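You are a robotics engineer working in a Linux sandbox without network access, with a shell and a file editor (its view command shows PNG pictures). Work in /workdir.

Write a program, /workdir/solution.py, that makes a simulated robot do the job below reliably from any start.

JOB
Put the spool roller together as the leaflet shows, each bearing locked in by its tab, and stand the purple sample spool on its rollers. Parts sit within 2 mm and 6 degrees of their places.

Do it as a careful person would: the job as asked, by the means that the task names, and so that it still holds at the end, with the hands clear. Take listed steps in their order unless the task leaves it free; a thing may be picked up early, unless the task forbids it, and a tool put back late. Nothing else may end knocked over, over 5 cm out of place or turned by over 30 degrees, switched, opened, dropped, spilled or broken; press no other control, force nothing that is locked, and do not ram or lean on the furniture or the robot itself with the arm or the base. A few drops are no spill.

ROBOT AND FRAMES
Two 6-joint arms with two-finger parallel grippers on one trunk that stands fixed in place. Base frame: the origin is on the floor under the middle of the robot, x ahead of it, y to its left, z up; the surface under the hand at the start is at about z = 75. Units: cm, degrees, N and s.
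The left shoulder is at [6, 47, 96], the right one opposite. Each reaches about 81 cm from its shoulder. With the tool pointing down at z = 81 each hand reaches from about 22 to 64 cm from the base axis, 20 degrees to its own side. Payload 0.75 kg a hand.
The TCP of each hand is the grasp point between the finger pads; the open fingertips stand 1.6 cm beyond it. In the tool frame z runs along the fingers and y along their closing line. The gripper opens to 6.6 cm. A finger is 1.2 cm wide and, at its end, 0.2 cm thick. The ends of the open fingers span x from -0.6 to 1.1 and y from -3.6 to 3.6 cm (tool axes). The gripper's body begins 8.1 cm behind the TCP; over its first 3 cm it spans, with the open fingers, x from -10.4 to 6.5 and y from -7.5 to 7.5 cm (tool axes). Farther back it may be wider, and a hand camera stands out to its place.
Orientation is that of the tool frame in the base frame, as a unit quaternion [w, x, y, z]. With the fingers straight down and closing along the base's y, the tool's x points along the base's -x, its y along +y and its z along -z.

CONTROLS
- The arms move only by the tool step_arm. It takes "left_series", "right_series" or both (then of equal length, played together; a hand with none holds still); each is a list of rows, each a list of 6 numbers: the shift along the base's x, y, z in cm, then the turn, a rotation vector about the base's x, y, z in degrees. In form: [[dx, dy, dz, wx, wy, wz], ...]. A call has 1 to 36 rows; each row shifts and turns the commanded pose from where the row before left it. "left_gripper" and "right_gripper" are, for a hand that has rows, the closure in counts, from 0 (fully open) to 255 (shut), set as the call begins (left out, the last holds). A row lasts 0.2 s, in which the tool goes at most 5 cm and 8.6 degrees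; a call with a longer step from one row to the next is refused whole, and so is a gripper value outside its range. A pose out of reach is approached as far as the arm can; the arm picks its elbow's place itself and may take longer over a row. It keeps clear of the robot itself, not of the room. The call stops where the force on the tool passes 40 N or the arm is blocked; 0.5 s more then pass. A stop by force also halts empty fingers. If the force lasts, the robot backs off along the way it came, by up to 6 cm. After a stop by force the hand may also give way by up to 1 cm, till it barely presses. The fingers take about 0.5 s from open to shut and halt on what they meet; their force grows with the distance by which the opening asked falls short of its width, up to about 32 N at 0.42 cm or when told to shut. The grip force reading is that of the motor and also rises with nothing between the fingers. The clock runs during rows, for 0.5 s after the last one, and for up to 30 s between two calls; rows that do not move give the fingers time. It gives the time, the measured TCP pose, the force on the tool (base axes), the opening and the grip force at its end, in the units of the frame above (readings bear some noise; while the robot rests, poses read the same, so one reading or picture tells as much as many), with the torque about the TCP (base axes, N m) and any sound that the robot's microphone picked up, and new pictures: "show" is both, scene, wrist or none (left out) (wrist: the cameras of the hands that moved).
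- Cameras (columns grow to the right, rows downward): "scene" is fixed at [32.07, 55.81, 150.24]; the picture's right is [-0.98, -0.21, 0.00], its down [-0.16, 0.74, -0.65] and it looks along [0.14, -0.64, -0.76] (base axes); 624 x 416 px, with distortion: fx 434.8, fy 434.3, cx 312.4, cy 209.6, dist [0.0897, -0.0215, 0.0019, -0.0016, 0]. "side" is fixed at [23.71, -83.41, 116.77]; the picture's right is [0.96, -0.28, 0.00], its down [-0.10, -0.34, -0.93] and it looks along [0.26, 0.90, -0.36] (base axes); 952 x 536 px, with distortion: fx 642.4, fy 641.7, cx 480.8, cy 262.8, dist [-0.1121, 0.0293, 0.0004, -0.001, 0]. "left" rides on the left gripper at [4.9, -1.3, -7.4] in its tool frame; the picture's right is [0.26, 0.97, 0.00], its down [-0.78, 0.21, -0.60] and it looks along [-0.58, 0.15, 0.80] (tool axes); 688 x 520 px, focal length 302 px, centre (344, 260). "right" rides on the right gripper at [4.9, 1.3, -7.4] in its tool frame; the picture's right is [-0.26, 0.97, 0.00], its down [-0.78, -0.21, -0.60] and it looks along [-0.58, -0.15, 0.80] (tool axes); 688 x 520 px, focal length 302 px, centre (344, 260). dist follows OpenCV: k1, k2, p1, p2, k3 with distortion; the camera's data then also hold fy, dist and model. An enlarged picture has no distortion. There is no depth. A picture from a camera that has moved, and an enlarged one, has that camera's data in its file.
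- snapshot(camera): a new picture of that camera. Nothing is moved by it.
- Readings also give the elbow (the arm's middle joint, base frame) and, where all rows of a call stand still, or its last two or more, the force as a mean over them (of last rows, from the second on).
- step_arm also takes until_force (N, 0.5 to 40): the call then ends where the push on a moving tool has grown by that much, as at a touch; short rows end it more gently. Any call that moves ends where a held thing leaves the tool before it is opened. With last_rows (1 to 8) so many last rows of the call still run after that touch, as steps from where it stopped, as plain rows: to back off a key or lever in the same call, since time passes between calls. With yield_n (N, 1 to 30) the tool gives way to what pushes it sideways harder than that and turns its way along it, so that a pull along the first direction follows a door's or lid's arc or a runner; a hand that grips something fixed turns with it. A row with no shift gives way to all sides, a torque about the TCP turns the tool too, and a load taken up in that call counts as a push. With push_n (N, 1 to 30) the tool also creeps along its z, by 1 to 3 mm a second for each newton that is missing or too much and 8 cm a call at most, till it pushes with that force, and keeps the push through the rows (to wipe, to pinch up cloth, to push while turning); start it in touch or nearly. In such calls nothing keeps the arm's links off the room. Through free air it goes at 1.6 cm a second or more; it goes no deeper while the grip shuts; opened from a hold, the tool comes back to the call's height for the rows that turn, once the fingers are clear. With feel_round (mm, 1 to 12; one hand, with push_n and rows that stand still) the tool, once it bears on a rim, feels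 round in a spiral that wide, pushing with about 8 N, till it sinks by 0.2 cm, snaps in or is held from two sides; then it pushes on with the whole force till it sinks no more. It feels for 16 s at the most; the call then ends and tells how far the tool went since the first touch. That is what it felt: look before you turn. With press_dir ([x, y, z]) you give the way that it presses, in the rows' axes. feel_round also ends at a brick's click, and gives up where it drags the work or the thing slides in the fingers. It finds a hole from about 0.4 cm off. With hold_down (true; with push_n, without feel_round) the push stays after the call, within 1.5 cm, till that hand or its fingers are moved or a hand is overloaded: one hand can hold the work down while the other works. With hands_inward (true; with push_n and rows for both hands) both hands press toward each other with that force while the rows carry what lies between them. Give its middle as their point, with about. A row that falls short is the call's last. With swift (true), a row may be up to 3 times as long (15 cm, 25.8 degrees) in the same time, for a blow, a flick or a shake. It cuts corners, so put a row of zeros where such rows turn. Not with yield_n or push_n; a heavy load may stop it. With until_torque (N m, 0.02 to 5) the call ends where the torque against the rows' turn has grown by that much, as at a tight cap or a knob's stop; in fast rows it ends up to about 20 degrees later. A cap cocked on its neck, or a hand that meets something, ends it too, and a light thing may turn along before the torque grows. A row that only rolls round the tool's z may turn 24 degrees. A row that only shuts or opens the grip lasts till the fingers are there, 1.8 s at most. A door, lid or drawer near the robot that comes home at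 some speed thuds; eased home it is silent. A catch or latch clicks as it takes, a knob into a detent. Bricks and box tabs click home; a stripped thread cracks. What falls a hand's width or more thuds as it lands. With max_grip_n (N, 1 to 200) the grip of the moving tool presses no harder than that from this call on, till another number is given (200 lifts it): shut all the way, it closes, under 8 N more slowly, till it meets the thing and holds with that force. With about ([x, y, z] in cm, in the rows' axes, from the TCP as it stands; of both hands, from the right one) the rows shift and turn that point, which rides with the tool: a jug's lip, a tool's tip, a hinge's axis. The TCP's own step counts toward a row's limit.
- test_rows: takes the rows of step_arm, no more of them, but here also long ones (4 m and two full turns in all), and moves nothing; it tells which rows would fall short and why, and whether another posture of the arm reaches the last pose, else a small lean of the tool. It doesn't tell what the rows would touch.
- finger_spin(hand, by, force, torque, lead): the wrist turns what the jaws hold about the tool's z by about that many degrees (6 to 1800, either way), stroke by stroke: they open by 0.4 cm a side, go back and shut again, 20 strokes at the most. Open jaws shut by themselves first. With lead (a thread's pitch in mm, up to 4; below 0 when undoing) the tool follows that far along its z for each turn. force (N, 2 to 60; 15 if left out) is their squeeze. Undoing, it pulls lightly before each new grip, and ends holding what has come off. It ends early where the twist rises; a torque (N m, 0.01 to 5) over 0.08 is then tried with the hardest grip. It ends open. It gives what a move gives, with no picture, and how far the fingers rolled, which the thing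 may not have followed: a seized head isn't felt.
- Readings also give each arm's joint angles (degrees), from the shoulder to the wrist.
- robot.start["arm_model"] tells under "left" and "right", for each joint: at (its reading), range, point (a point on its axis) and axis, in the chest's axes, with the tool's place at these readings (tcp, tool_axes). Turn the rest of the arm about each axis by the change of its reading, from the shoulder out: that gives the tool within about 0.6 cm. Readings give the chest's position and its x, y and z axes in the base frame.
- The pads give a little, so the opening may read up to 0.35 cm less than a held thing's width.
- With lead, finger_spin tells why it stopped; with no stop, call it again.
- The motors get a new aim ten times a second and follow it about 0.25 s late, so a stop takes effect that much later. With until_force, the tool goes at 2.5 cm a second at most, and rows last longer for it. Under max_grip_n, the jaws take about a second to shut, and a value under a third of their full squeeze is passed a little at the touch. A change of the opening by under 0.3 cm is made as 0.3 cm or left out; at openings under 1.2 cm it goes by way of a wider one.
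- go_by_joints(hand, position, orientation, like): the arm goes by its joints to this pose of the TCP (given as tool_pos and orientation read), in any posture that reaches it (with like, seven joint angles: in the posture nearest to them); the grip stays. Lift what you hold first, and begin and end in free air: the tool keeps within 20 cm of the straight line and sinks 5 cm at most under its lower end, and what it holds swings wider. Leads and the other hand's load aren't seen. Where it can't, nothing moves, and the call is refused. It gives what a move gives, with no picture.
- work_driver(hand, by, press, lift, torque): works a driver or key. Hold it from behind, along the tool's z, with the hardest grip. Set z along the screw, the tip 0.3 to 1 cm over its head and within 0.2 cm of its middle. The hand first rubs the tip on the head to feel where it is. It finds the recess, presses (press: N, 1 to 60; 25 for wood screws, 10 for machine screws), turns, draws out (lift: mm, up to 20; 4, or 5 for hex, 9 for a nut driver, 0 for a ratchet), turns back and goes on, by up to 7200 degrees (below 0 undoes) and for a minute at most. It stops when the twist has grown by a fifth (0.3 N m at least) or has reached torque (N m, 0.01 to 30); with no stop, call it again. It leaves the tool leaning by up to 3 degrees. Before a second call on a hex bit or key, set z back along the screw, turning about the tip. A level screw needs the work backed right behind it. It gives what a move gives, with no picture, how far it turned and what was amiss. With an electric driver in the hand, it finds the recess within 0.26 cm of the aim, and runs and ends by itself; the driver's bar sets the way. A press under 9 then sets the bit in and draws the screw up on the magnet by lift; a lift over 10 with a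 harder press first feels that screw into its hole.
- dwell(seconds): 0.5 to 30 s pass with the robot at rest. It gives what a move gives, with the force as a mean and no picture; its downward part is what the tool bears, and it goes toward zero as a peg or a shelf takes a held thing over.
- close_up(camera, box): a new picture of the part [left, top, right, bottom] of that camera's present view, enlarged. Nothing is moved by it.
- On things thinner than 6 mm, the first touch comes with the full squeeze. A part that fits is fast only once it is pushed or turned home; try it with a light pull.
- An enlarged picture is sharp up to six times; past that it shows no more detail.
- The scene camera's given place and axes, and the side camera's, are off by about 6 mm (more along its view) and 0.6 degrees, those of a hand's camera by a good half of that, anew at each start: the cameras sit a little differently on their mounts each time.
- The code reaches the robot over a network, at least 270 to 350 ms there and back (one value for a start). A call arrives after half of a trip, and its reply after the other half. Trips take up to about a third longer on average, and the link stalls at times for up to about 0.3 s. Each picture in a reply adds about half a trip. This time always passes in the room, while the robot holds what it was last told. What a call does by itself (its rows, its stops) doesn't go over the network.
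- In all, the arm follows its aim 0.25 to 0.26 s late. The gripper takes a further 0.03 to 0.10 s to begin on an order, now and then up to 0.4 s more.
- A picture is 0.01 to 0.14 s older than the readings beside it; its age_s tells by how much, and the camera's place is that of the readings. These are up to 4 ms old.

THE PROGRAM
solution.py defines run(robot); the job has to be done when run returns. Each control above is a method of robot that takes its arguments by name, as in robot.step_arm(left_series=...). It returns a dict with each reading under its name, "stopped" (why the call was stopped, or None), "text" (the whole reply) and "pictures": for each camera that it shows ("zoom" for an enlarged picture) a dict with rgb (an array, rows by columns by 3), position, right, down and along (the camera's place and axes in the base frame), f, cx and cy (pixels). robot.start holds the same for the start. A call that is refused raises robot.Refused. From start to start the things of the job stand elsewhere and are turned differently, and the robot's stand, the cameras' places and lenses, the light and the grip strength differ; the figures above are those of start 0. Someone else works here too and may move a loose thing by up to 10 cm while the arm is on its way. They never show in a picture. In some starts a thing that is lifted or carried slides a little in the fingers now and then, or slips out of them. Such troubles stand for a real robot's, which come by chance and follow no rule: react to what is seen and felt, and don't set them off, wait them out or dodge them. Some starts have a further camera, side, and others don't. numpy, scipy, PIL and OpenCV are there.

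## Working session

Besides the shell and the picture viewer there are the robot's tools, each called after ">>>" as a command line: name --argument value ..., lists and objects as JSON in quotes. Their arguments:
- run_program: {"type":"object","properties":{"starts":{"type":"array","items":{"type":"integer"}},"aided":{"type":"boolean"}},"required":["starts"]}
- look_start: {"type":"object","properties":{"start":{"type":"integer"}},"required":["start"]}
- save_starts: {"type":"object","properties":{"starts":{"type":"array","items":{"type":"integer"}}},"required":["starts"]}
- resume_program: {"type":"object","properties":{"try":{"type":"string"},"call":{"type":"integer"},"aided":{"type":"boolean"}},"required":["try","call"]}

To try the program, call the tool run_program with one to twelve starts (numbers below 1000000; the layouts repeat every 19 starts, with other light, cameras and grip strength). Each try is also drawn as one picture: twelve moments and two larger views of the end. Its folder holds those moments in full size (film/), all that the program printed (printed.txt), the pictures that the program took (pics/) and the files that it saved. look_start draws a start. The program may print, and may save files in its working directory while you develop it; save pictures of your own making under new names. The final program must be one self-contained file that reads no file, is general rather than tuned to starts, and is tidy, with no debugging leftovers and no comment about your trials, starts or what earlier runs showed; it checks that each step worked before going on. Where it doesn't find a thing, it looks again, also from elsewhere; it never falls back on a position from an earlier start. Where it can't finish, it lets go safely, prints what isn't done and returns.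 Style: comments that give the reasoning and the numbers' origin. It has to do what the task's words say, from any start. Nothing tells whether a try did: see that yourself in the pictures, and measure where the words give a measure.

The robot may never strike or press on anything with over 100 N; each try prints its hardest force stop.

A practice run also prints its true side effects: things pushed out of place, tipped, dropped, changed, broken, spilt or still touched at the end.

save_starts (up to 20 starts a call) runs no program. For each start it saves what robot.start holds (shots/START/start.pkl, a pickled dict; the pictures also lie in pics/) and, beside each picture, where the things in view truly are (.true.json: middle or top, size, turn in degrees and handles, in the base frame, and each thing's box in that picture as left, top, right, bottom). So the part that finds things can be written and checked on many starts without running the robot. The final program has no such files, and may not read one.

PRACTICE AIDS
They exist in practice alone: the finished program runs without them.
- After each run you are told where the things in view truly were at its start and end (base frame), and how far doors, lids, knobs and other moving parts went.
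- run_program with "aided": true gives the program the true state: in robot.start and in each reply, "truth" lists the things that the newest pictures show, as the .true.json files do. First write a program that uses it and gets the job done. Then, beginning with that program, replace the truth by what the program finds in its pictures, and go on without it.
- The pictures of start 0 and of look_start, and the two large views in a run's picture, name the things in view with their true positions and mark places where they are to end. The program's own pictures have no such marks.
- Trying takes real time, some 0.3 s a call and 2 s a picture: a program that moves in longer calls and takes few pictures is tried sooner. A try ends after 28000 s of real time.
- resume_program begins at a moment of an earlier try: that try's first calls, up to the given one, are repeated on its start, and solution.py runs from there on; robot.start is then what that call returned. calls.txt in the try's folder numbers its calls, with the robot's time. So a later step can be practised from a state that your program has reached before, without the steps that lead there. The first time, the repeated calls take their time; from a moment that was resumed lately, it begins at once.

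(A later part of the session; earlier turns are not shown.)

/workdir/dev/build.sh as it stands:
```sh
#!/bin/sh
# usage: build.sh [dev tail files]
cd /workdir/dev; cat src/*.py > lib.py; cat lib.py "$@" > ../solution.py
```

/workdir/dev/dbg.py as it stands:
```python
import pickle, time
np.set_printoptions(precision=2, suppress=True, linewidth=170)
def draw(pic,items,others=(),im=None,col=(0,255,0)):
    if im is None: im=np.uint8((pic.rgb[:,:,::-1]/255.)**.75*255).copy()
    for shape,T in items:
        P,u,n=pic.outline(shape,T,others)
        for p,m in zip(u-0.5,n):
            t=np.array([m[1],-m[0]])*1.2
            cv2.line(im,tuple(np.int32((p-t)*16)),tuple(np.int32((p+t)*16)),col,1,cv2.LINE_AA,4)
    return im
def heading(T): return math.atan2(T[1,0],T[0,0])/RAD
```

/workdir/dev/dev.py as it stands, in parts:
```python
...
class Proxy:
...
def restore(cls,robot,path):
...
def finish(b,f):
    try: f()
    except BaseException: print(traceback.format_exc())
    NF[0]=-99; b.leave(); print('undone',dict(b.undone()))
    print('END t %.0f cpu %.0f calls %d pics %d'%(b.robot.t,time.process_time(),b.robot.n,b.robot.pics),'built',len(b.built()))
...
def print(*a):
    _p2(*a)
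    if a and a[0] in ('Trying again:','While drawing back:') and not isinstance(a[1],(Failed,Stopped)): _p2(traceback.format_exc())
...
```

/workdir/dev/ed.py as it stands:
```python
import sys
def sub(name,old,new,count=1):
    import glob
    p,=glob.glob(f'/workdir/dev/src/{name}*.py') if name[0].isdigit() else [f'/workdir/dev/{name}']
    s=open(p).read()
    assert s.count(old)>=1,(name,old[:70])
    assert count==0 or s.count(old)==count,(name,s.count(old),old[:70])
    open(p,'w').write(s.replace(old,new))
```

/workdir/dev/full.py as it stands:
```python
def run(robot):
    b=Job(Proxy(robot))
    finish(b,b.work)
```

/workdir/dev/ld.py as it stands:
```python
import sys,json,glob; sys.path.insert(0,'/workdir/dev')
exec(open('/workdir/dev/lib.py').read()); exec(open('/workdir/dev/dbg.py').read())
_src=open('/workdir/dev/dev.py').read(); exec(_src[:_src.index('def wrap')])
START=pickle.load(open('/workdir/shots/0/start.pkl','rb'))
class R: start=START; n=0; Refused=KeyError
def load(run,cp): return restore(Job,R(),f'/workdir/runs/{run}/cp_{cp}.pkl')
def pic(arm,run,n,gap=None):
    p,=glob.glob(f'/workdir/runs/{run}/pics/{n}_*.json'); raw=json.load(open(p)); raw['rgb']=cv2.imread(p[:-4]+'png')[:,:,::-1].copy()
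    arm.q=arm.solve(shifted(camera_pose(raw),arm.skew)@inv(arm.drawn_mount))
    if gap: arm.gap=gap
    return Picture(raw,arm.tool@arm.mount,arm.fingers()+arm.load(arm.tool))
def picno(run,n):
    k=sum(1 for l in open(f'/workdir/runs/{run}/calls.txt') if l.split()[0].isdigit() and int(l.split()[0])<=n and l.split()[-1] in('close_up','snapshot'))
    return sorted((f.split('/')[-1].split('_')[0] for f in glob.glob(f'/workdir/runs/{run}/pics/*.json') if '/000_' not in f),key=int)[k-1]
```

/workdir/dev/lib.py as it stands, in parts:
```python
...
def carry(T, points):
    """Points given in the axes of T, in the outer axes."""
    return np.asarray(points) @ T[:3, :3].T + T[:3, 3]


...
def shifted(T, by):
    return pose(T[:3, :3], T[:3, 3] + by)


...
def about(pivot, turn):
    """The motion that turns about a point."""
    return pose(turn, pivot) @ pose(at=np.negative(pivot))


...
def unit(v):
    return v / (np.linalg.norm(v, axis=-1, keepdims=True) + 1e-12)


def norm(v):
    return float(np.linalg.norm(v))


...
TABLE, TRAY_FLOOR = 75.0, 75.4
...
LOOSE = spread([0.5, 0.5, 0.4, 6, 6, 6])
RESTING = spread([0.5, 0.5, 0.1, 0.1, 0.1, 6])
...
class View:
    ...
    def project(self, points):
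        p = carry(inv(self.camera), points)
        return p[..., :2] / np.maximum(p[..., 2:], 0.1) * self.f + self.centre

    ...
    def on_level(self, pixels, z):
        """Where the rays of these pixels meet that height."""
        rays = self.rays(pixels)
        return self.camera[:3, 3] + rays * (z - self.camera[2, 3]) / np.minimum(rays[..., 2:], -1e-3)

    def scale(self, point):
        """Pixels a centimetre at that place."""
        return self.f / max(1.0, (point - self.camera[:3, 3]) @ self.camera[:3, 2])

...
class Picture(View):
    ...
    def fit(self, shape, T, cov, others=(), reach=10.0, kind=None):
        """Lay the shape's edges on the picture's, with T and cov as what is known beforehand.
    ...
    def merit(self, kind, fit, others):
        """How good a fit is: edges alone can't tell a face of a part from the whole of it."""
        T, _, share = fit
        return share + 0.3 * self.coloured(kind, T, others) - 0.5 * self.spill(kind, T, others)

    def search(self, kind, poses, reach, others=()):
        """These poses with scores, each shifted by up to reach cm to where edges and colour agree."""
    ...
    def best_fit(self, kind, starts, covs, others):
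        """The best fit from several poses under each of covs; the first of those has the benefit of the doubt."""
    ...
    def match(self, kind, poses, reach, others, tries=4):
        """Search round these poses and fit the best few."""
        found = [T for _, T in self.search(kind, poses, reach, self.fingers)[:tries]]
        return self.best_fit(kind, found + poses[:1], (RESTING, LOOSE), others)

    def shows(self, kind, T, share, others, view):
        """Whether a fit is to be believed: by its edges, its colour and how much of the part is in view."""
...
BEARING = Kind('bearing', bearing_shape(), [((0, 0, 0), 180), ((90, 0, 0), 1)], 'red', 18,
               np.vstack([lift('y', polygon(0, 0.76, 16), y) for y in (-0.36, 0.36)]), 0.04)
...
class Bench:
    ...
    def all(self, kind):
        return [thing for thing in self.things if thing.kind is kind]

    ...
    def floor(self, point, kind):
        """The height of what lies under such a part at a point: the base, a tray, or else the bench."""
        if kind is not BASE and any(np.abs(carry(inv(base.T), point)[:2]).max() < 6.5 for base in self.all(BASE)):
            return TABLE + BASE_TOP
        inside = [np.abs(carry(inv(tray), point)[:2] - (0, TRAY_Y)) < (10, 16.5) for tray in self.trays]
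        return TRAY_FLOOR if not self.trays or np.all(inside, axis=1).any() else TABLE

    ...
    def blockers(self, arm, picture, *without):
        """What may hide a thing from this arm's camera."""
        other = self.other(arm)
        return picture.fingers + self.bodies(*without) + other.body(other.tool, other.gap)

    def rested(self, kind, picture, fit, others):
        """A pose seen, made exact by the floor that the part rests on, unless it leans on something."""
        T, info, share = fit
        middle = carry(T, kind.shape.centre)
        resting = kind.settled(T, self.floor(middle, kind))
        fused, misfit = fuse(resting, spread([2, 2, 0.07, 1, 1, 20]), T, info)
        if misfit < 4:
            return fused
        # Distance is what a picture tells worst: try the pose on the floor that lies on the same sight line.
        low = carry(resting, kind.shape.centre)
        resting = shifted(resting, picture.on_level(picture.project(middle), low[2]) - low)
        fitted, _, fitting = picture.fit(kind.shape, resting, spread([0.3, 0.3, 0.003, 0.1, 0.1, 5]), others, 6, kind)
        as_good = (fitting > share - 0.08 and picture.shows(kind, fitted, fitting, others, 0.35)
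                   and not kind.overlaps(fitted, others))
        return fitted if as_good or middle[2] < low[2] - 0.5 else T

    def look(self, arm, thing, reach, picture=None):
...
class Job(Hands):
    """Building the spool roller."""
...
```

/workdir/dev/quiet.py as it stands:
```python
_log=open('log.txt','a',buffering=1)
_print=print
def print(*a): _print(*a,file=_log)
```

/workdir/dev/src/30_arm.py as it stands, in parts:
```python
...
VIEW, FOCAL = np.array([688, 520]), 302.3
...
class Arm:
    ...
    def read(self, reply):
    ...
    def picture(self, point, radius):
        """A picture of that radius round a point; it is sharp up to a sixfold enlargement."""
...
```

View /tmp/m.png

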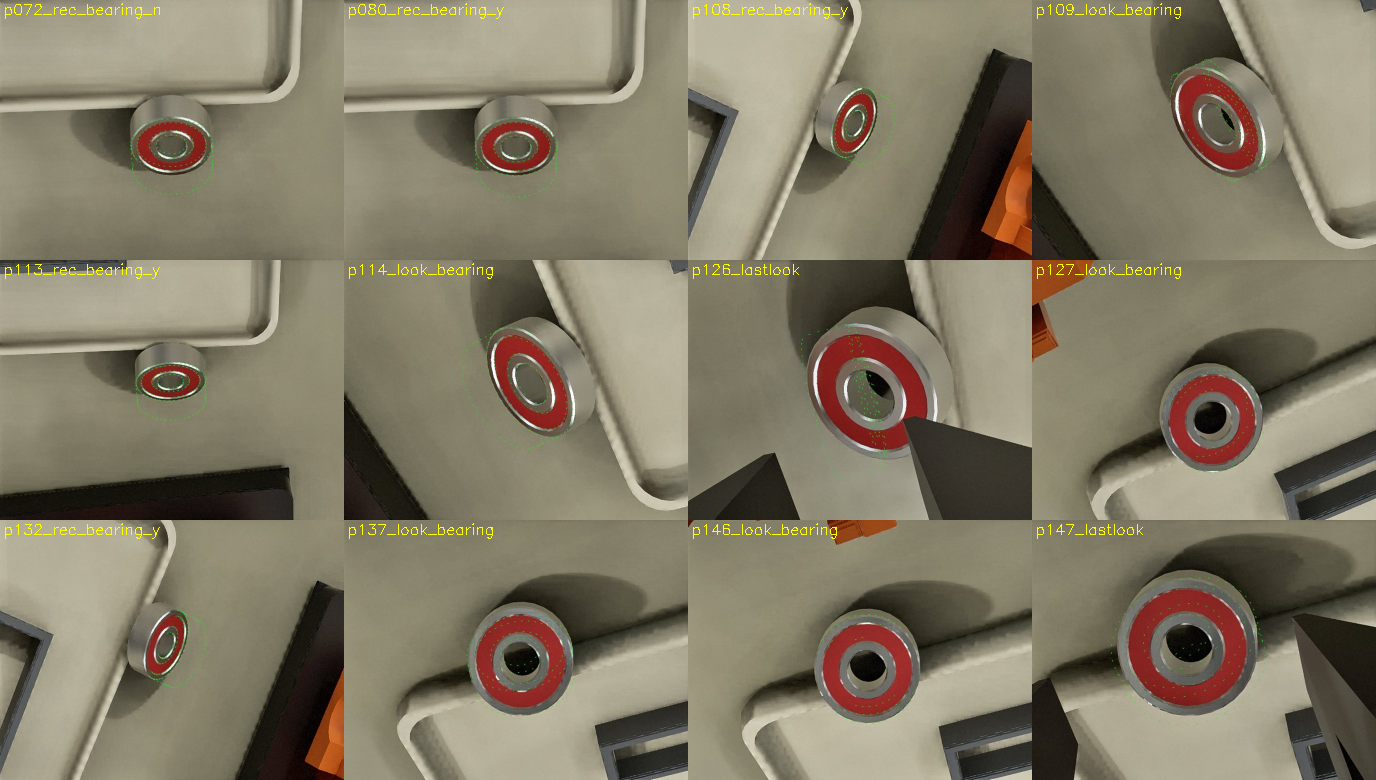

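```bash
cd /workdir/dev; cat > /tmp/ed2.py <<'E'
from ed import sub
sub('40','''        return self.best_fit(kind, found + poses[:1], (RESTING, LOOSE), others)
''','''        fit = self.best_fit(kind, found + poses[:1], (RESTING, LOOSE), others)
        if kind is not BEARING:
            return fit
        # A bearing may lean on something, and its seal looks the same if it tilts as far the other way.
        T, sight = fit[0], unit(fit[0][:3, 3] - self.camera[:3, 3])
        face = carry(T, -0.35 * np.sign(T[:3, 1] @ sight) * Y)
        other = self.best_fit(kind, [about(face, 180 * sight) @ T], [LOOSE], others)
        return other if self.merit(kind, other, others) > self.merit(kind, fit, others) + 0.05 else fit
''')
E
PYTHONPATH=. python3 /tmp/ed2.py; ./build.sh dbg.py quiet.py dev.py full.py
cat > /tmp/lb.py <<'E'
import sys; sys.path.insert(0,'/workdir/dev')
from ld import *
run='042_start152'; b=load(run,464); arm=b.right
th=min(b.all(BEARING),key=lambda t: norm(t.centre-(40.87,-13.04,76))); b.things.remove(th)
ns=sorted((f.split('/')[-1].split('_')[0] for f in glob.glob(f'/workdir/runs/{run}/pics/*.json') if '/000_' not in f),key=int)
ims=[]; c=np.array([40.83,-13.4,76.0])
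for n in ns[int(ns.index(picno(run,306))):]:
    p=pic(arm,run,n,6.6)
    if norm(p.project(c)-VIEW/2)>150 or p.scale(c)<45: continue
    others=b.blockers(arm,p)
    poses=BEARING.poses((*c[:2],TABLE),12)
    found=[T for _,T in p.search(BEARING,poses,0.9,p.fingers)[:4]]
    old=p.best_fit(BEARING,found+poses[:1],(RESTING,LOOSE),others)
    new=p.match(BEARING,poses,0.9,others)
    s=''
    for f in (old,new):
        T=f[0]; ax=T[:3,1]*np.sign(T[2,1])
        s+=' | %s %s sh %.2f me %.2f %s'%(T[:3,3],ax,f[2],p.merit(BEARING,f,others),p.shows(BEARING,T,f[2],others,0.55))
    R=b.rested(BEARING,p,new,others)
    print(n,s,R[:3,3],R[:3,1]*np.sign(R[2,1])); ims.append(cv2.resize(draw(p,[(BEARING.shape,new[0])],others),None,fx=.4,fy=.4,interpolation=cv2.INTER_AREA))
ims=ims[:25]+[ims[0]*0]*(25-len(ims))
cv2.imwrite('/tmp/m.png',np.vstack([np.hstack(ims[i:i+5]) for i in range(0,25,5)]))
E
python3 /tmp/lb.py
```

```text
357  | [ 40.86 -13.05  75.9 ] [-0.09 -0.94  0.34] sh 0.69 me 0.99 True | [ 40.81 -13.58  75.84] [0.03 0.52 0.85] sh 0.95 me 1.25 True [ 40.81 -13.58  75.84] [0.03 0.52 0.85]
359  | [ 40.86 -13.12  75.99] [-0.07 -0.93  0.35] sh 0.68 me 0.98 True | [ 40.82 -13.61  75.83] [0.03 0.52 0.85] sh 0.97 me 1.27 True [ 40.82 -13.61  75.83] [0.03 0.52 0.85]
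364  | [ 40.89 -13.    75.8 ] [-0.09 -0.93  0.35] sh 0.71 me 1.01 True | [ 40.84 -13.57  75.84] [0.03 0.52 0.85] sh 0.97 me 1.27 True [ 40.84 -13.57  75.84] [0.03 0.52 0.85]
365  | [ 40.88 -13.04  75.91] [-0.09 -0.93  0.35] sh 0.67 me 0.97 True | [ 40.84 -13.55  75.8 ] [0.03 0.52 0.85] sh 0.92 me 1.22 True [ 40.84 -13.55  75.8 ] [0.03 0.52 0.85]
495  | [ 41.13 -11.5   76.1 ] [-0.78 -0.63  0.  ] sh 0.57 me 0.87 False | [ 41.13 -11.5   76.1 ] [-0.78 -0.63  0.  ] sh 0.57 me 0.87 False [ 41.13 -11.5   76.1 ] [-0.78 -0.63  0.  ]
516  | [ 40.87 -13.04  75.94] [-0.05 -0.99  0.16] sh 0.73 me 1.03 True | [ 40.84 -13.6   75.82] [0.03 0.51 0.86] sh 0.95 me 1.25 True [ 40.84 -13.6   75.82] [0.03 0.51 0.86]
519  | [ 40.84 -13.42  75.45] [0. 0. 1.] sh 0.63 me 0.91 True | [ 40.84 -13.42  75.45] [0. 0. 1.] sh 0.63 me 0.91 True [ 40.83 -13.39  75.36] [-0. -0.  1.]
520  | [ 40.85 -13.56  75.73] [0.07 0.44 0.89] sh 0.66 me 0.96 True | [ 40.85 -13.56  75.73] [0.07 0.44 0.89] sh 0.66 me 0.96 True [ 40.85 -13.56  75.73] [0.07 0.44 0.89]
526  | [ 40.87 -12.99  76.  ] [-0.06 -1.    0.05] sh 0.77 me 1.07 True | [ 40.84 -13.52  75.77] [0.03 0.5  0.87] sh 0.96 me 1.26 True [ 40.84 -13.52  75.77] [0.03 0.5  0.87]
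528  | [ 40.81 -13.08  75.9 ] [ 0.15 -0.95  0.28] sh 0.63 me 0.93 True | [ 40.85 -13.55  75.74] [0.04 0.5  0.87] sh 0.91 me 1.21 True [ 40.85 -13.55  75.74] [0.04 0.5  0.87]
529  | [ 40.85 -13.66  75.68] [0.08 0.13 0.99] sh 0.50 me 0.66 False | [ 40.85 -13.66  75.68] [0.08 0.13 0.99] sh 0.50 me 0.66 False [ 40.85 -13.66  75.68] [0.08 0.13 0.99]
537  | [ 40.86 -13.01  76.03] [-0.05 -1.    0.06] sh 0.75 me 1.05 True | [ 40.84 -13.55  75.83] [0.03 0.5  0.87] sh 0.97 me 1.27 True [ 40.84 -13.55  75.83] [0.03 0.5  0.87]
539  | [ 40.84 -13.53  75.3 ] [0. 0. 1.] sh 0.59 me 0.78 False | [ 40.84 -13.53  75.3 ] [0. 0. 1.] sh 0.59 me 0.78 False [ 40.84 -13.54  75.34] [-0.  0.  1.]
540  | [ 40.84 -13.66  75.65] [0.06 0.13 0.99] sh 0.49 me 0.68 False | [ 40.84 -13.66  75.65] [0.06 0.13 0.99] sh 0.49 me 0.68 False [ 40.84 -13.66  75.65] [0.06 0.13 0.99]
546  | [ 40.88 -13.04  76.1 ] [-0.06 -1.    0.06] sh 0.74 me 1.04 True | [ 40.85 -13.54  75.83] [0.03 0.5  0.87] sh 0.96 me 1.26 True [ 40.85 -13.54  75.83] [0.03 0.5  0.87]
551  | [ 40.88 -13.59  75.81] [0.04 0.5  0.87] sh 0.83 me 1.10 True | [ 40.88 -13.59  75.81] [0.04 0.5  0.87] sh 0.83 me 1.10 True [ 40.88 -13.59  75.81] [0.04 0.5  0.87]
567  | [ 40.81 -14.2   75.89] [ 0.3  -0.96  0.  ] sh 0.48 me 0.70 False | [ 40.61 -13.88  75.78] [0.36 0.12 0.93] sh 0.58 me 0.83 False [ 40.61 -13.88  75.78] [0.36 0.12 0.93]
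568  | [ 40.76 -14.11  75.89] [0.01 0.18 0.98] sh 0.49 me 0.71 False | [ 40.8  -14.17  75.96] [-0.09  0.85  0.51] sh 0.74 me 1.04 True [ 40.8  -14.17  75.96] [-0.09  0.85  0.51]
577  | [ 40.76 -13.52  76.03] [-0.06 -1.    0.  ] sh 0.63 me 0.93 True | [ 40.73 -14.03  75.58] [0.03 0.56 0.83] sh 0.91 me 1.21 True [ 40.73 -14.25  76.1 ] [-0.04 -1.    0.  ]
583  | [ 40.78 -13.5   76.01] [-0.05 -1.    0.  ] sh 0.65 me 0.95 True | [ 40.76 -14.12  75.81] [0.03 0.57 0.82] sh 0.90 me 1.20 True [ 40.76 -14.12  75.81] [0.03 0.57 0.82]
586  | [ 40.72 -14.23  75.72] [-0.    0.32  0.95] sh 0.73 me 1.01 True | [ 40.68 -14.35  75.69] [0.15 0.75 0.65] sh 0.88 me 1.18 True [ 40.68 -14.35  75.69] [0.15 0.75 0.65]
587  | [ 40.73 -14.18  75.76] [-0.01  0.3   0.95] sh 0.60 me 0.85 False | [ 40.7  -14.27  75.75] [0.14 0.74 0.66] sh 0.90 me 1.20 True [ 40.7  -14.27  75.75] [0.14 0.74 0.66]
594  | [ 40.79 -13.49  75.86] [-0.07 -0.99  0.09] sh 0.71 me 1.01 True | [ 40.76 -13.9   75.35] [0.03 0.56 0.83] sh 0.91 me 1.21 True [ 40.75 -14.25  76.1 ] [-0.05 -1.    0.  ]
597  | [ 40.71 -14.25  75.74] [0.01 0.32 0.95] sh 0.66 me 0.95 True | [ 40.66 -14.4   75.68] [0.14 0.75 0.65] sh 0.95 me 1.25 True [ 40.66 -14.4   75.68] [0.14 0.75 0.65]
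598  | [ 40.71 -14.21  75.77] [-0.    0.33  0.94] sh 0.54 me 0.82 False | [ 40.69 -14.29  75.78] [0.13 0.73 0.67] sh 0.86 me 1.16 True [ 40.69 -14.29  75.78] [0.13 0.73 0.67]
605  | [ 40.79 -13.47  75.88] [-0.07 -0.99  0.09] sh 0.71 me 1.01 True | [ 40.75 -14.04  75.72] [0.03 0.56 0.82] sh 0.92 me 1.22 True [ 40.75 -14.04  75.72] [0.03 0.56 0.82]
608  | [ 40.81 -13.96  76.04] [-0.03  1.    0.  ] sh 0.56 me 0.78 False | [ 40.76 -14.14  75.84] [0.04 0.57 0.82] sh 0.93 me 1.23 True [ 40.76 -14.14  75.84] [0.04 0.57 0.82]
609  | [ 40.65 -14.85  75.33] [-0.01  1.    0.06] sh 0.56 me 0.85 False | [ 40.65 -14.85  75.33] [-0.01  1.    0.06] sh 0.56 me 0.85 False [ 40.95 -13.48  76.5 ] [ 0.05 -1.    0.  ]
612  | [ 40.6  -14.33  75.92] [0.42 0.86 0.28] sh 0.61 me 0.91 False | [ 40.78 -14.09  75.85] [0.05 0.57 0.82] sh 0.93 me 1.23 True [ 40.78 -14.09  75.85] [0.05 0.57 0.82]
621  | [ 40.71 -14.2   75.73] [0.07 0.27 0.96] sh 0.66 me 0.93 True | [ 40.68 -14.29  75.71] [0.15 0.71 0.69] sh 0.94 me 1.24 True [ 40.68 -14.29  75.71] [0.15 0.71 0.69]
622  | [ 40.78 -13.84  76.05] [-0.12  0.99  0.  ] sh 0.52 me 0.73 False | [ 40.69 -13.97  75.74] [0.21 0.25 0.94] sh 0.52 me 0.81 False [ 40.69 -13.97  75.74] [0.21 0.25 0.94]
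629  | [ 40.8  -13.48  75.83] [-0.07 -0.99  0.09] sh 0.71 me 1.01 True | [ 40.76 -13.87  75.3 ] [0.02 0.56 0.83] sh 0.93 me 1.23 True [ 40.75 -14.32  76.1 ] [-0.04 -1.    0.  ]
633  | [ 40.66 -14.58  75.52] [0.3  0.94 0.12] sh 0.60 me 0.86 False | [ 40.59 -14.89  75.  ] [-0.15  0.42  0.9 ] sh 0.70 me 0.96 False [ 41.02 -13.27  76.5 ] [-0.62 -0.78  0.  ]
634  | [ 40.67 -14.85  75.31] [-0.06  0.99  0.11] sh 0.57 me 0.87 False | [ 40.67 -14.85  75.31] [-0.06  0.99  0.11] sh 0.57 me 0.87 False [ 40.95 -13.47  76.5 ] [ 0.12 -0.99  0.  ]
640  | [ 40.78 -13.48  75.83] [-0.07 -0.99  0.09] sh 0.71 me 1.01 True | [ 40.74 -13.87  75.29] [0.02 0.56 0.83] sh 0.94 me 1.24 True [ 40.73 -14.26  76.1 ] [-0.07 -1.    0.  ]
643  | [ 40.78 -14.01  76.  ] [-0.15 -0.99  0.  ] sh 0.56 me 0.78 False | [ 40.75 -14.12  75.85] [0.04 0.57 0.82] sh 0.92 me 1.22 True [ 40.75 -14.12  75.85] [0.04 0.57 0.82]
644  | [ 40.64 -14.81  75.38] [0.02 1.   0.05] sh 0.45 me 0.75 False | [ 40.64 -14.81  75.38] [0.02 1.   0.05] sh 0.45 me 0.75 False [ 40.94 -13.46  76.5 ] [ 0.11 -0.99  0.  ]
647  | [ 40.42 -14.36  75.82] [0.71 0.63 0.3 ] sh 0.52 me 0.81 False | [ 40.77 -14.13  75.82] [0.05 0.56 0.83] sh 0.88 me 1.18 True [ 40.77 -14.13  75.82] [0.05 0.56 0.83]
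658  | [ 40.67 -14.2   75.69] [0.14 0.23 0.96] sh 0.60 me 0.89 False | [ 40.54 -14.38  75.59] [0.29 0.68 0.68] sh 0.77 me 1.07 True [ 40.54 -14.38  75.59] [0.29 0.68 0.68]
659  | [ 40.7  -14.16  75.76] [0.13 0.24 0.96] sh 0.56 me 0.84 False | [ 40.51 -14.42  75.52] [0.36 0.63 0.68] sh 0.74 me 1.04 True [ 40.51 -14.42  75.52] [0.36 0.63 0.68]
667  | [ 40.81 -13.51  75.89] [-0.07 -0.99  0.07] sh 0.71 me 1.01 True | [ 40.78 -13.92  75.39] [0.03 0.56 0.83] sh 0.96 me 1.26 True [ 40.75 -14.29  76.1 ] [-0.14 -0.99  0.  ]
670  | [ 40.74 -14.22  75.75] [0.   0.33 0.94] sh 0.71 me 1.01 True | [ 40.69 -14.37  75.71] [0.14 0.76 0.64] sh 0.92 me 1.22 True [ 40.69 -14.37  75.71] [0.14 0.76 0.64]
671  | [ 40.73 -14.21  75.77] [0.01 0.34 0.94] sh 0.61 me 0.90 False | [ 40.71 -14.3   75.77] [0.14 0.75 0.65] sh 0.89 me 1.19 True [ 40.71 -14.3   75.77] [0.14 0.75 0.65]
678  | [ 40.78 -13.48  75.8 ] [-0.07 -0.99  0.09] sh 0.71 me 1.01 True | [ 40.75 -13.86  75.23] [0.03 0.56 0.83] sh 0.96 me 1.26 False [ 40.74 -14.34  76.1 ] [-0.03 -1.    0.  ]
685  | [ 40.79 -13.48  75.85] [-0.07 -0.99  0.08] sh 0.69 me 0.99 True | [ 40.75 -13.9   75.37] [0.04 0.57 0.82] sh 0.93 me 1.23 True [ 40.75 -13.9   75.37] [0.04 0.57 0.82]
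688  | [ 40.62 -14.52  75.55] [0.36 0.93 0.01] sh 0.58 me 0.78 False | [ 40.8  -14.31  75.44] [-0.13  0.39  0.91] sh 0.78 me 1.06 True [ 40.98 -13.32  76.5 ] [-0.51 -0.86  0.  ]
689  | [ 40.74 -14.18  75.77] [0.03 0.34 0.94] sh 0.59 me 0.89 False | [ 40.71 -14.29  75.74] [0.13 0.75 0.65] sh 0.87 me 1.17 True [ 40.71 -14.29  75.74] [0.13 0.75 0.65]
697  | [ 40.77 -13.5   75.88] [-0.07 -0.99  0.09] sh 0.71 me 1.01 True | [ 40.74 -13.85  75.24] [0.02 0.56 0.83] sh 0.97 me 1.27 True [ 40.73 -14.26  76.1 ] [-0.07 -1.    0.  ]
700  | [ 40.65 -14.6   75.49] [0.3  0.95 0.13] sh 0.61 me 0.91 False | [ 40.77 -14.13  75.82] [0.03 0.56 0.83] sh 0.93 me 1.23 True [ 40.77 -14.13  75.82] [0.03 0.56 0.83]
701  | [ 40.62 -14.81  75.3 ] [0.08 0.92 0.39] sh 0.70 me 1.00 False | [ 40.77 -14.11  75.84] [0.05 0.57 0.82] sh 0.90 me 1.20 True [ 40.77 -14.11  75.84] [0.05 0.57 0.82]
708  | [ 40.81 -13.5   75.87] [-0.08 -0.99  0.09] sh 0.70 me 1.00 True | [ 40.77 -13.98  75.5 ] [0.03 0.56 0.83] sh 0.92 me 1.22 True [ 40.77 -13.98  75.5 ] [0.03 0.56 0.83]
711  | [ 40.73 -14.23  75.74] [-0.01  0.36  0.93] sh 0.70 me 1.00 True | [ 40.69 -14.38  75.69] [0.13 0.76 0.64] sh 0.96 me 1.26 True [ 40.69 -14.38  75.69] [0.13 0.76 0.64]
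712  | [ 40.8  -14.05  76.02] [ 0.02 -1.    0.  ] sh 0.44 me 0.66 False | [ 40.76 -14.12  75.84] [0.05 0.56 0.82] sh 0.90 me 1.20 True [ 40.76 -14.12  75.84] [0.05 0.56 0.82]
719  | [ 40.78 -13.52  75.92] [-0.07 -0.99  0.09] sh 0.71 me 1.01 True | [ 40.76 -13.9   75.36] [0.02 0.56 0.83] sh 0.95 me 1.25 True [ 40.74 -14.24  76.1 ] [-0.05 -1.    0.  ]
725  | [ 40.68 -14.27  76.01] [0.32 0.93 0.18] sh 0.65 me 0.95 True | [ 40.77 -14.11  75.85] [0.05 0.57 0.82] sh 0.91 me 1.20 True [ 40.77 -14.11  75.85] [0.05 0.57 0.82]
```

View /tmp/m.png

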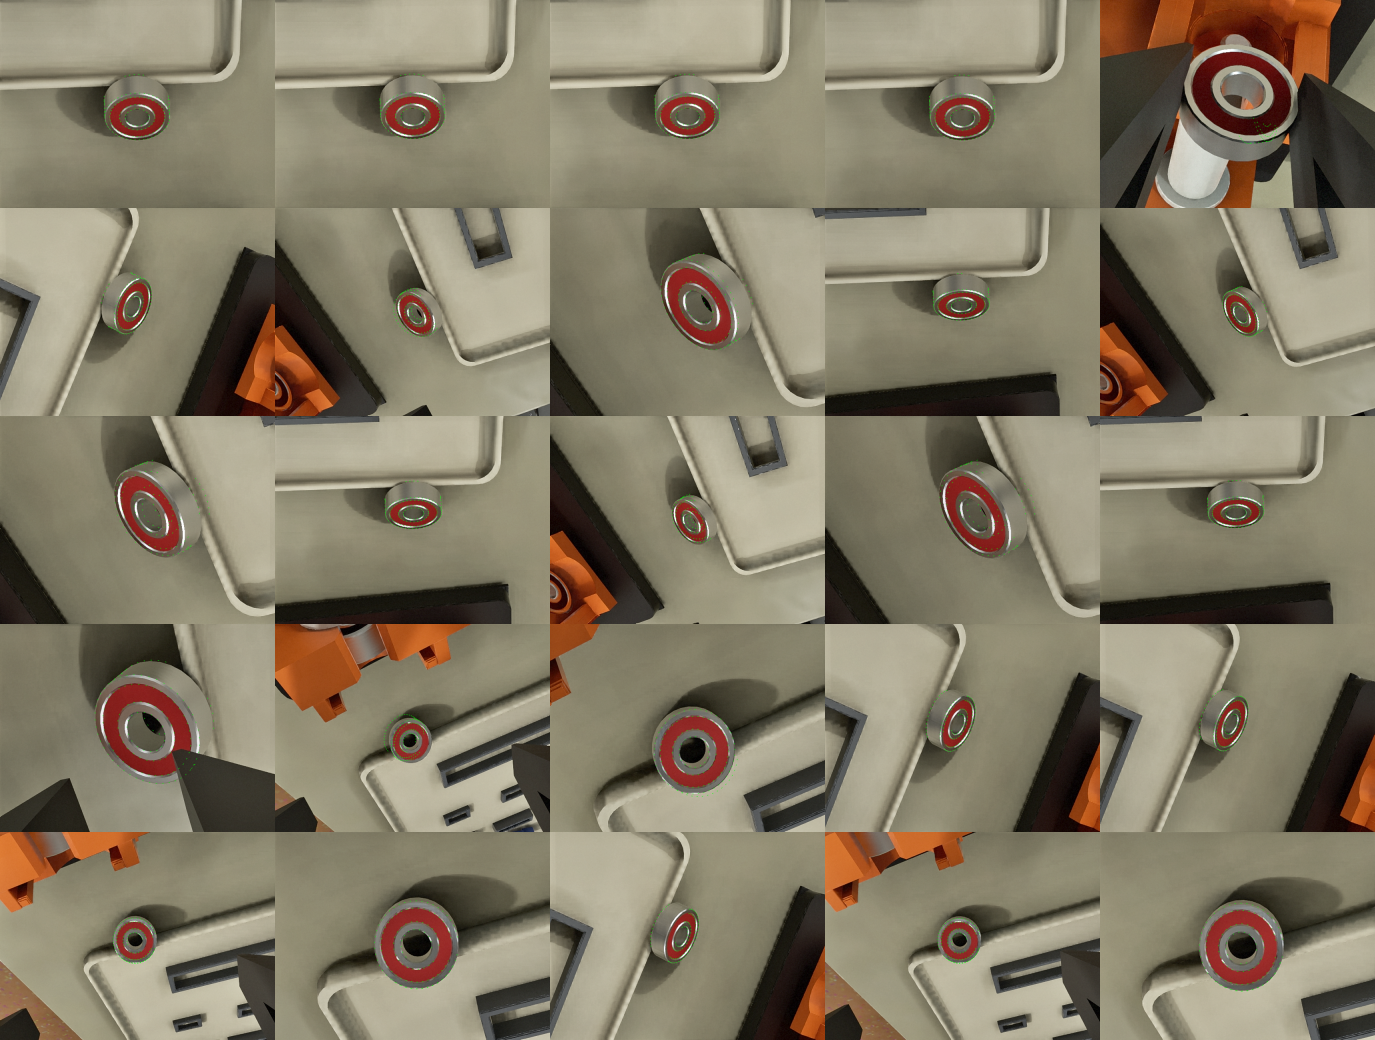

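```bash
cd /workdir/dev; cat > /tmp/ed3.py <<'E'
from ed import sub
sub('70','''        return fitted if as_good or middle[2] < low[2] - 0.5 else T
''','''        if as_good or (middle[2] < low[2] - 0.5 and share < 0.85):
            return fitted
        # It leans, then; but it does not reach under its floor.
        foot = min(carry(T, kind.shape.points), key=lambda point: point[2])
        sunk = max(0, self.floor(foot, kind) - foot[2])
        return shifted(T, picture.on_level(picture.project(middle), middle[2] + sunk) - middle)
''')
E
PYTHONPATH=. python3 /tmp/ed3.py; ./build.sh dbg.py quiet.py dev.py full.py; python3 /tmp/lb.py | awk -F'|' '{print $1 $3}' | grep True | cut -c1-130 | head -50; cat e26.py
```

```text
357   [ 40.81 -13.58  75.84] [0.03 0.52 0.85] sh 0.95 me 1.25 True [ 40.81 -13.59  75.87] [0.03 0.52 0.85]
359   [ 40.82 -13.61  75.83] [0.03 0.52 0.85] sh 0.97 me 1.27 True [ 40.82 -13.62  75.87] [0.03 0.52 0.85]
364   [ 40.84 -13.57  75.84] [0.03 0.52 0.85] sh 0.97 me 1.27 True [ 40.83 -13.58  75.87] [0.03 0.52 0.85]
365   [ 40.84 -13.55  75.8 ] [0.03 0.52 0.85] sh 0.92 me 1.22 True [ 40.83 -13.58  75.87] [0.03 0.52 0.85]
516   [ 40.84 -13.6   75.82] [0.03 0.51 0.86] sh 0.95 me 1.25 True [ 40.84 -13.62  75.86] [0.03 0.51 0.86]
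519   [ 40.84 -13.42  75.45] [0. 0. 1.] sh 0.63 me 0.91 True [ 40.83 -13.39  75.36] [-0. -0.  1.]
520   [ 40.85 -13.56  75.73] [0.07 0.44 0.89] sh 0.66 me 0.96 True [ 40.86 -13.58  75.81] [0.07 0.44 0.89]
526   [ 40.84 -13.52  75.77] [0.03 0.5  0.87] sh 0.96 me 1.26 True [ 40.84 -13.56  75.85] [0.03 0.5  0.87]
528   [ 40.85 -13.55  75.74] [0.04 0.5  0.87] sh 0.91 me 1.21 True [ 40.86 -13.59  75.85] [0.04 0.5  0.87]
537   [ 40.84 -13.55  75.83] [0.03 0.5  0.87] sh 0.97 me 1.27 True [ 40.83 -13.56  75.85] [0.03 0.5  0.87]
546   [ 40.85 -13.54  75.83] [0.03 0.5  0.87] sh 0.96 me 1.26 True [ 40.85 -13.56  75.85] [0.03 0.5  0.87]
551   [ 40.88 -13.59  75.81] [0.04 0.5  0.87] sh 0.83 me 1.10 True [ 40.9  -13.59  75.85] [0.04 0.5  0.87]
568   [ 40.8  -14.17  75.96] [-0.09  0.85  0.51] sh 0.74 me 1.04 True [ 40.8  -14.    76.12] [-0.09  0.85  0.51]
577   [ 40.73 -14.03  75.58] [0.03 0.56 0.83] sh 0.91 me 1.21 True [ 40.72 -14.17  75.91] [0.03 0.56 0.83]
583   [ 40.76 -14.12  75.81] [0.03 0.57 0.82] sh 0.90 me 1.20 True [ 40.75 -14.16  75.91] [0.03 0.57 0.82]
586   [ 40.68 -14.35  75.69] [0.15 0.75 0.65] sh 0.88 me 1.18 True [ 40.76 -13.99  76.07] [0.15 0.75 0.65]
587   [ 40.7  -14.27  75.75] [0.14 0.74 0.66] sh 0.90 me 1.20 True [ 40.77 -13.98  76.06] [0.14 0.74 0.66]
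594   [ 40.76 -13.9   75.35] [0.03 0.56 0.83] sh 0.91 me 1.21 True [ 40.74 -14.15  75.9 ] [0.03 0.56 0.83]
597   [ 40.66 -14.4   75.68] [0.14 0.75 0.65] sh 0.95 me 1.25 True [ 40.74 -14.03  76.07] [0.14 0.75 0.65]
598   [ 40.69 -14.29  75.78] [0.13 0.73 0.67] sh 0.86 me 1.16 True [ 40.74 -14.03  76.05] [0.13 0.73 0.67]
605   [ 40.75 -14.04  75.72] [0.03 0.56 0.82] sh 0.92 me 1.22 True [ 40.74 -14.13  75.91] [0.03 0.56 0.82]
608   [ 40.76 -14.14  75.84] [0.04 0.57 0.82] sh 0.93 me 1.23 True [ 40.77 -14.06  75.91] [0.04 0.57 0.82]
612   [ 40.78 -14.09  75.85] [0.05 0.57 0.82] sh 0.93 me 1.23 True [ 40.8  -14.01  75.92] [0.05 0.57 0.82]
621   [ 40.68 -14.29  75.71] [0.15 0.71 0.69] sh 0.94 me 1.24 True [ 40.75 -14.    76.04] [0.15 0.71 0.69]
629   [ 40.76 -13.87  75.3 ] [0.02 0.56 0.83] sh 0.93 me 1.23 True [ 40.74 -14.15  75.91] [0.02 0.56 0.83]
640   [ 40.74 -13.87  75.29] [0.02 0.56 0.83] sh 0.94 me 1.24 True [ 40.72 -14.15  75.91] [0.02 0.56 0.83]
643   [ 40.75 -14.12  75.85] [0.04 0.57 0.82] sh 0.92 me 1.22 True [ 40.76 -14.06  75.91] [0.04 0.57 0.82]
647   [ 40.77 -14.13  75.82] [0.05 0.56 0.83] sh 0.88 me 1.18 True [ 40.82 -14.04  75.91] [0.05 0.56 0.83]
658   [ 40.54 -14.38  75.59] [0.29 0.68 0.68] sh 0.77 me 1.07 True [ 40.74 -14.03  76.05] [0.29 0.68 0.68]
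659   [ 40.51 -14.42  75.52] [0.36 0.63 0.68] sh 0.74 me 1.04 True [ 40.73 -14.01  76.04] [0.36 0.63 0.68]
667   [ 40.78 -13.92  75.39] [0.03 0.56 0.83] sh 0.96 me 1.26 True [ 40.76 -14.16  75.91] [0.03 0.56 0.83]
670   [ 40.69 -14.37  75.71] [0.14 0.76 0.64] sh 0.92 me 1.22 True [ 40.77 -14.01  76.07] [0.14 0.76 0.64]
671   [ 40.71 -14.3   75.77] [0.14 0.75 0.65] sh 0.89 me 1.19 True [ 40.77 -14.01  76.06] [0.14 0.75 0.65]
685   [ 40.75 -13.9   75.37] [0.04 0.57 0.82] sh 0.93 me 1.23 True [ 40.73 -14.15  75.91] [0.04 0.57 0.82]
688   [ 40.8  -14.31  75.44] [-0.13  0.39  0.91] sh 0.78 me 1.06 True [ 40.98 -13.32  76.5 ] [-0.51 -0.86  0.  ]
689   [ 40.71 -14.29  75.74] [0.13 0.75 0.65] sh 0.87 me 1.17 True [ 40.78 -13.97  76.06] [0.13 0.75 0.65]
697   [ 40.74 -13.85  75.24] [0.02 0.56 0.83] sh 0.97 me 1.27 True [ 40.72 -14.15  75.91] [0.02 0.56 0.83]
700   [ 40.77 -14.13  75.82] [0.03 0.56 0.83] sh 0.93 me 1.23 True [ 40.79 -14.04  75.91] [0.03 0.56 0.83]
701   [ 40.77 -14.11  75.84] [0.05 0.57 0.82] sh 0.90 me 1.20 True [ 40.79 -14.03  75.92] [0.05 0.57 0.82]
708   [ 40.77 -13.98  75.5 ] [0.03 0.56 0.83] sh 0.92 me 1.22 True [ 40.75 -14.16  75.91] [0.03 0.56 0.83]
711   [ 40.69 -14.38  75.69] [0.13 0.76 0.64] sh 0.96 me 1.26 True [ 40.77 -14.    76.07] [0.13 0.76 0.64]
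712   [ 40.76 -14.12  75.84] [0.05 0.56 0.82] sh 0.90 me 1.20 True [ 40.77 -14.05  75.91] [0.05 0.56 0.82]
719   [ 40.76 -13.9   75.36] [0.02 0.56 0.83] sh 0.95 me 1.25 True [ 40.73 -14.15  75.91] [0.02 0.56 0.83]
725   [ 40.77 -14.11  75.85] [0.05 0.57 0.82] sh 0.91 me 1.20 True [ 40.79 -14.02  75.91] [0.05 0.57 0.82]
def _no(self,n): raise KeyboardInterrupt('stop')
Job.recover=_no
def tr(arm):
    r=arm.robot.snapshot(camera=arm.name)
    print('       truth',[(t['name'][:6],t['centre'],t['tilt']) for t in r['truth'] if t['name'] in('roller base','sample spool','roller')])
wrap(Arm,'glide',lambda arm,*a,**k: CUR and arm.held and tr(arm))
wrap(Job,'lean_on',lambda b,r,arm,*a,**k: CUR and arm.held and tr(arm))
def run(robot):
    b=restore(Job,Proxy(robot),'/workdir/runs/040_start142/cp_621.pkl')
    try: b.next_step()()
    except (Failed,Stopped) as e: print('FAILED',e)
```

```bash
cd /workdir/dev; cp -r src src_bak12; cat > e26.py <<'E'
def run(robot):
    b=restore(Job,Proxy(robot),'/workdir/runs/042_start152/cp_459.pkl')
    for a in b.arms: a.read(robot.start) if 0 else None
    step=Job.next_step
    Job.next_step=lambda self: None if sum(p.kind is BEARING and bool(p.thing) for p in self.places)==4 else step(self)
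    finish(b,b.work)
E
./build.sh dbg.py quiet.py dev.py e26.py
```

```text
(no output)
```

>>> resume_program --try "042_start152" --call 459

```text
start 152: the program ran to its end; ended at 1057 s after 36 calls; force stops 0; side effects: none; picture: runs/046_start152/film.png
truly, at the start (base frame, cm): roller base middle [52.6, -3.9, 75.7], turned -78.0 degrees; side frame middle [47.2, 10.9, 77.9], turned 91.0 degrees; roller middle [53.2, 19.4, 76.7], turned -89.0 degrees; small bearing middle [42.0, 16.2, 76.5], turned -89.0 degrees; locking tab middle [41.4, 20.9, 77.2], turned -89.0 degrees; small bearing middle [47.0, 16.3, 76.5], turned -89.0 degrees; locking tab middle [46.9, 21.1, 77.2], turned -89.0 degrees; side frame middle [46.6, -18.5, 77.9], turned -93.0 degrees; roller middle [53.3, -31.1, 76.7], turned -123.0 degrees; small bearing middle [42.8, -22.0, 76.5], turned -51.0 degrees; locking tab middle [42.3, -33.4, 75.9], turned 32.0 degrees; small bearing middle [46.3, -23.8, 76.5], turned -93.0 degrees; locking tab middle [46.4, -33.1, 75.9], turned -10.0 degrees; filament guide middle [46.7, 31.3, 77.7], turned -89.0 degrees; sample spool middle [45.5, -39.6, 82.0], turned -93.0 degrees; roller tray middle [46.9, 23.3, 75.6], turned -89.0 degrees
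truly, at the end (base frame, cm): roller base middle [42.9, -2.3, 75.7], turned -89.0 degrees; side frame middle [42.8, 2.0, 77.9], turned 91.0 degrees; roller middle [45.9, -2.3, 78.8], turned -89.0 degrees; small bearing middle [45.8, 2.9, 78.8], turned -89.0 degrees; locking tab middle [41.5, 20.8, 77.2], turned -88.0 degrees; small bearing middle [39.8, 1.5, 78.8], turned -89.0 degrees; locking tab middle [47.0, 21.0, 77.2], turned -88.0 degrees; side frame middle [42.9, -6.6, 77.9], turned -89.0 degrees; roller middle [39.9, -2.4, 78.8], turned 91.0 degrees; small bearing middle [46.0, -7.5, 78.8], turned 91.0 degrees; locking tab middle [42.3, -33.5, 75.9], turned 32.0 degrees; small bearing middle [39.9, -6.1, 78.8], turned 91.0 degrees; locking tab middle [46.4, -33.1, 75.9], turned -10.0 degrees; filament guide middle [46.7, 31.2, 77.7], turned -88.0 degrees; sample spool middle [45.5, -39.6, 82.0], turned -93.0 degrees; spool tray middle [46.0, -30.9, 75.6], turned -93.0 degrees
```

```bash
cd /workdir/runs; cut -c1-170 046_start152/log.txt | head -50
```

```text
== CP 459 build_in bearing t 0 cpu 1 pics 0
  FIND AGAIN bearing [ 40.87 -13.09  76.04]
  recognise right bearing no [42.34 -2.3  77.4 ] sp 0.47 sh 0.53 vw 0.71 col 0.77 p001_rec_bearing_n
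  recognise right bearing no [44.9  -2.09 77.25] sp 0.50 sh 0.48 vw 0.80 col 0.71 p002_rec_bearing_n
  recognise right bearing no [42.39 -2.29 76.99] sp 0.43 sh 0.55 vw 0.60 col 0.61 p003_rec_bearing_n
  recognise right bearing no [44.18 -6.13 76.89] sp 0.00 sh 0.00 vw 0.00 col 0.00 p004_rec_bearing_n
  recognise right bearing YES [ 40.88 -13.05  75.99] sp 0.00 sh 0.76 vw 0.96 col 1.00 p005_rec_bearing_y
  scan right [ 41.01 -13.09  76.  ] t 984 cpu 8 []
Trying again: no grasp suits the bearing
  recover 467 []
== CP 467 build_in bearing t 984 cpu 8 pics 6
  look bearing True [ 40.88 -13.51  75.86] [ 0.03  0.09 -0.    0.01 -0.   -0.33] sp 0.00 sh 0.54 vw 0.93 col 1.00 p006_look_bearing
 take 470 right bearing cost 9.5 w 2.20 gap 3.10 lean 42 [ 40.88 -13.51  75.86]
  last look 1.00 p007_lastlook
  shut 2.07
  took gap 2.07 miss [-0.06 -0.1   0.05  0.12 -0.    0.13]
  hold 481 True [ 0.08 -0.04  0.1  -0.06  0.97 -0.5 ] raw [ 0.06 -0.05  0.14 -0.05  0.99 -0.54] lean 32  sp 0.40 sh 0.83 vw 0.91 col 1.00 p008_hold
  assembly 482 right True [-0.01  0.09 -0.01  0.09  0.17 -0.21] z 74.99 whole 0.92 sp 0.06 sh 0.91 vw 0.62 col 0.91 p009_asm
  cradle 482
     glide 485 [0.09 0.1  0.58 0.02 0.23 0.05] F [-4.8 -3.1  0.8]
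     lean  487 [-0.05  0.01  0.21 -0.05  0.26 -0.12] F [-3.1 -1.9  1.3]
     lean  488 [ 0.03  0.01  0.04 -0.13  0.16  0.41] F [-2.8 -0.7  1.7]
  assembly 493 right True [ 0.02 -0.01  0.01  0.06 -0.   -0.09] z 75.00 whole 0.90 sp 0.08 sh 0.94 vw 0.81 col 0.92 p010_asm
  sits 494 right bearing True [-0.01  0.11 -0.04 -0.01  0.   -0.23] out 1.59 sp 0.73 sh 0.81 vw 0.91 col 1.00 p011_sits
undone {'bearing': 2, 'tab': 4, 'guide': 1, 'spool': 1}
END t 1057 cpu 13 calls 495 pics 13 built 9
```

```bash
cd /workdir/dev; ./build.sh dbg.py quiet.py dev.py full.py; python3 lint.py; awk 'length>120' lib.py
```

```text
undefined set()
attrs set()
unused ['run'] []
```

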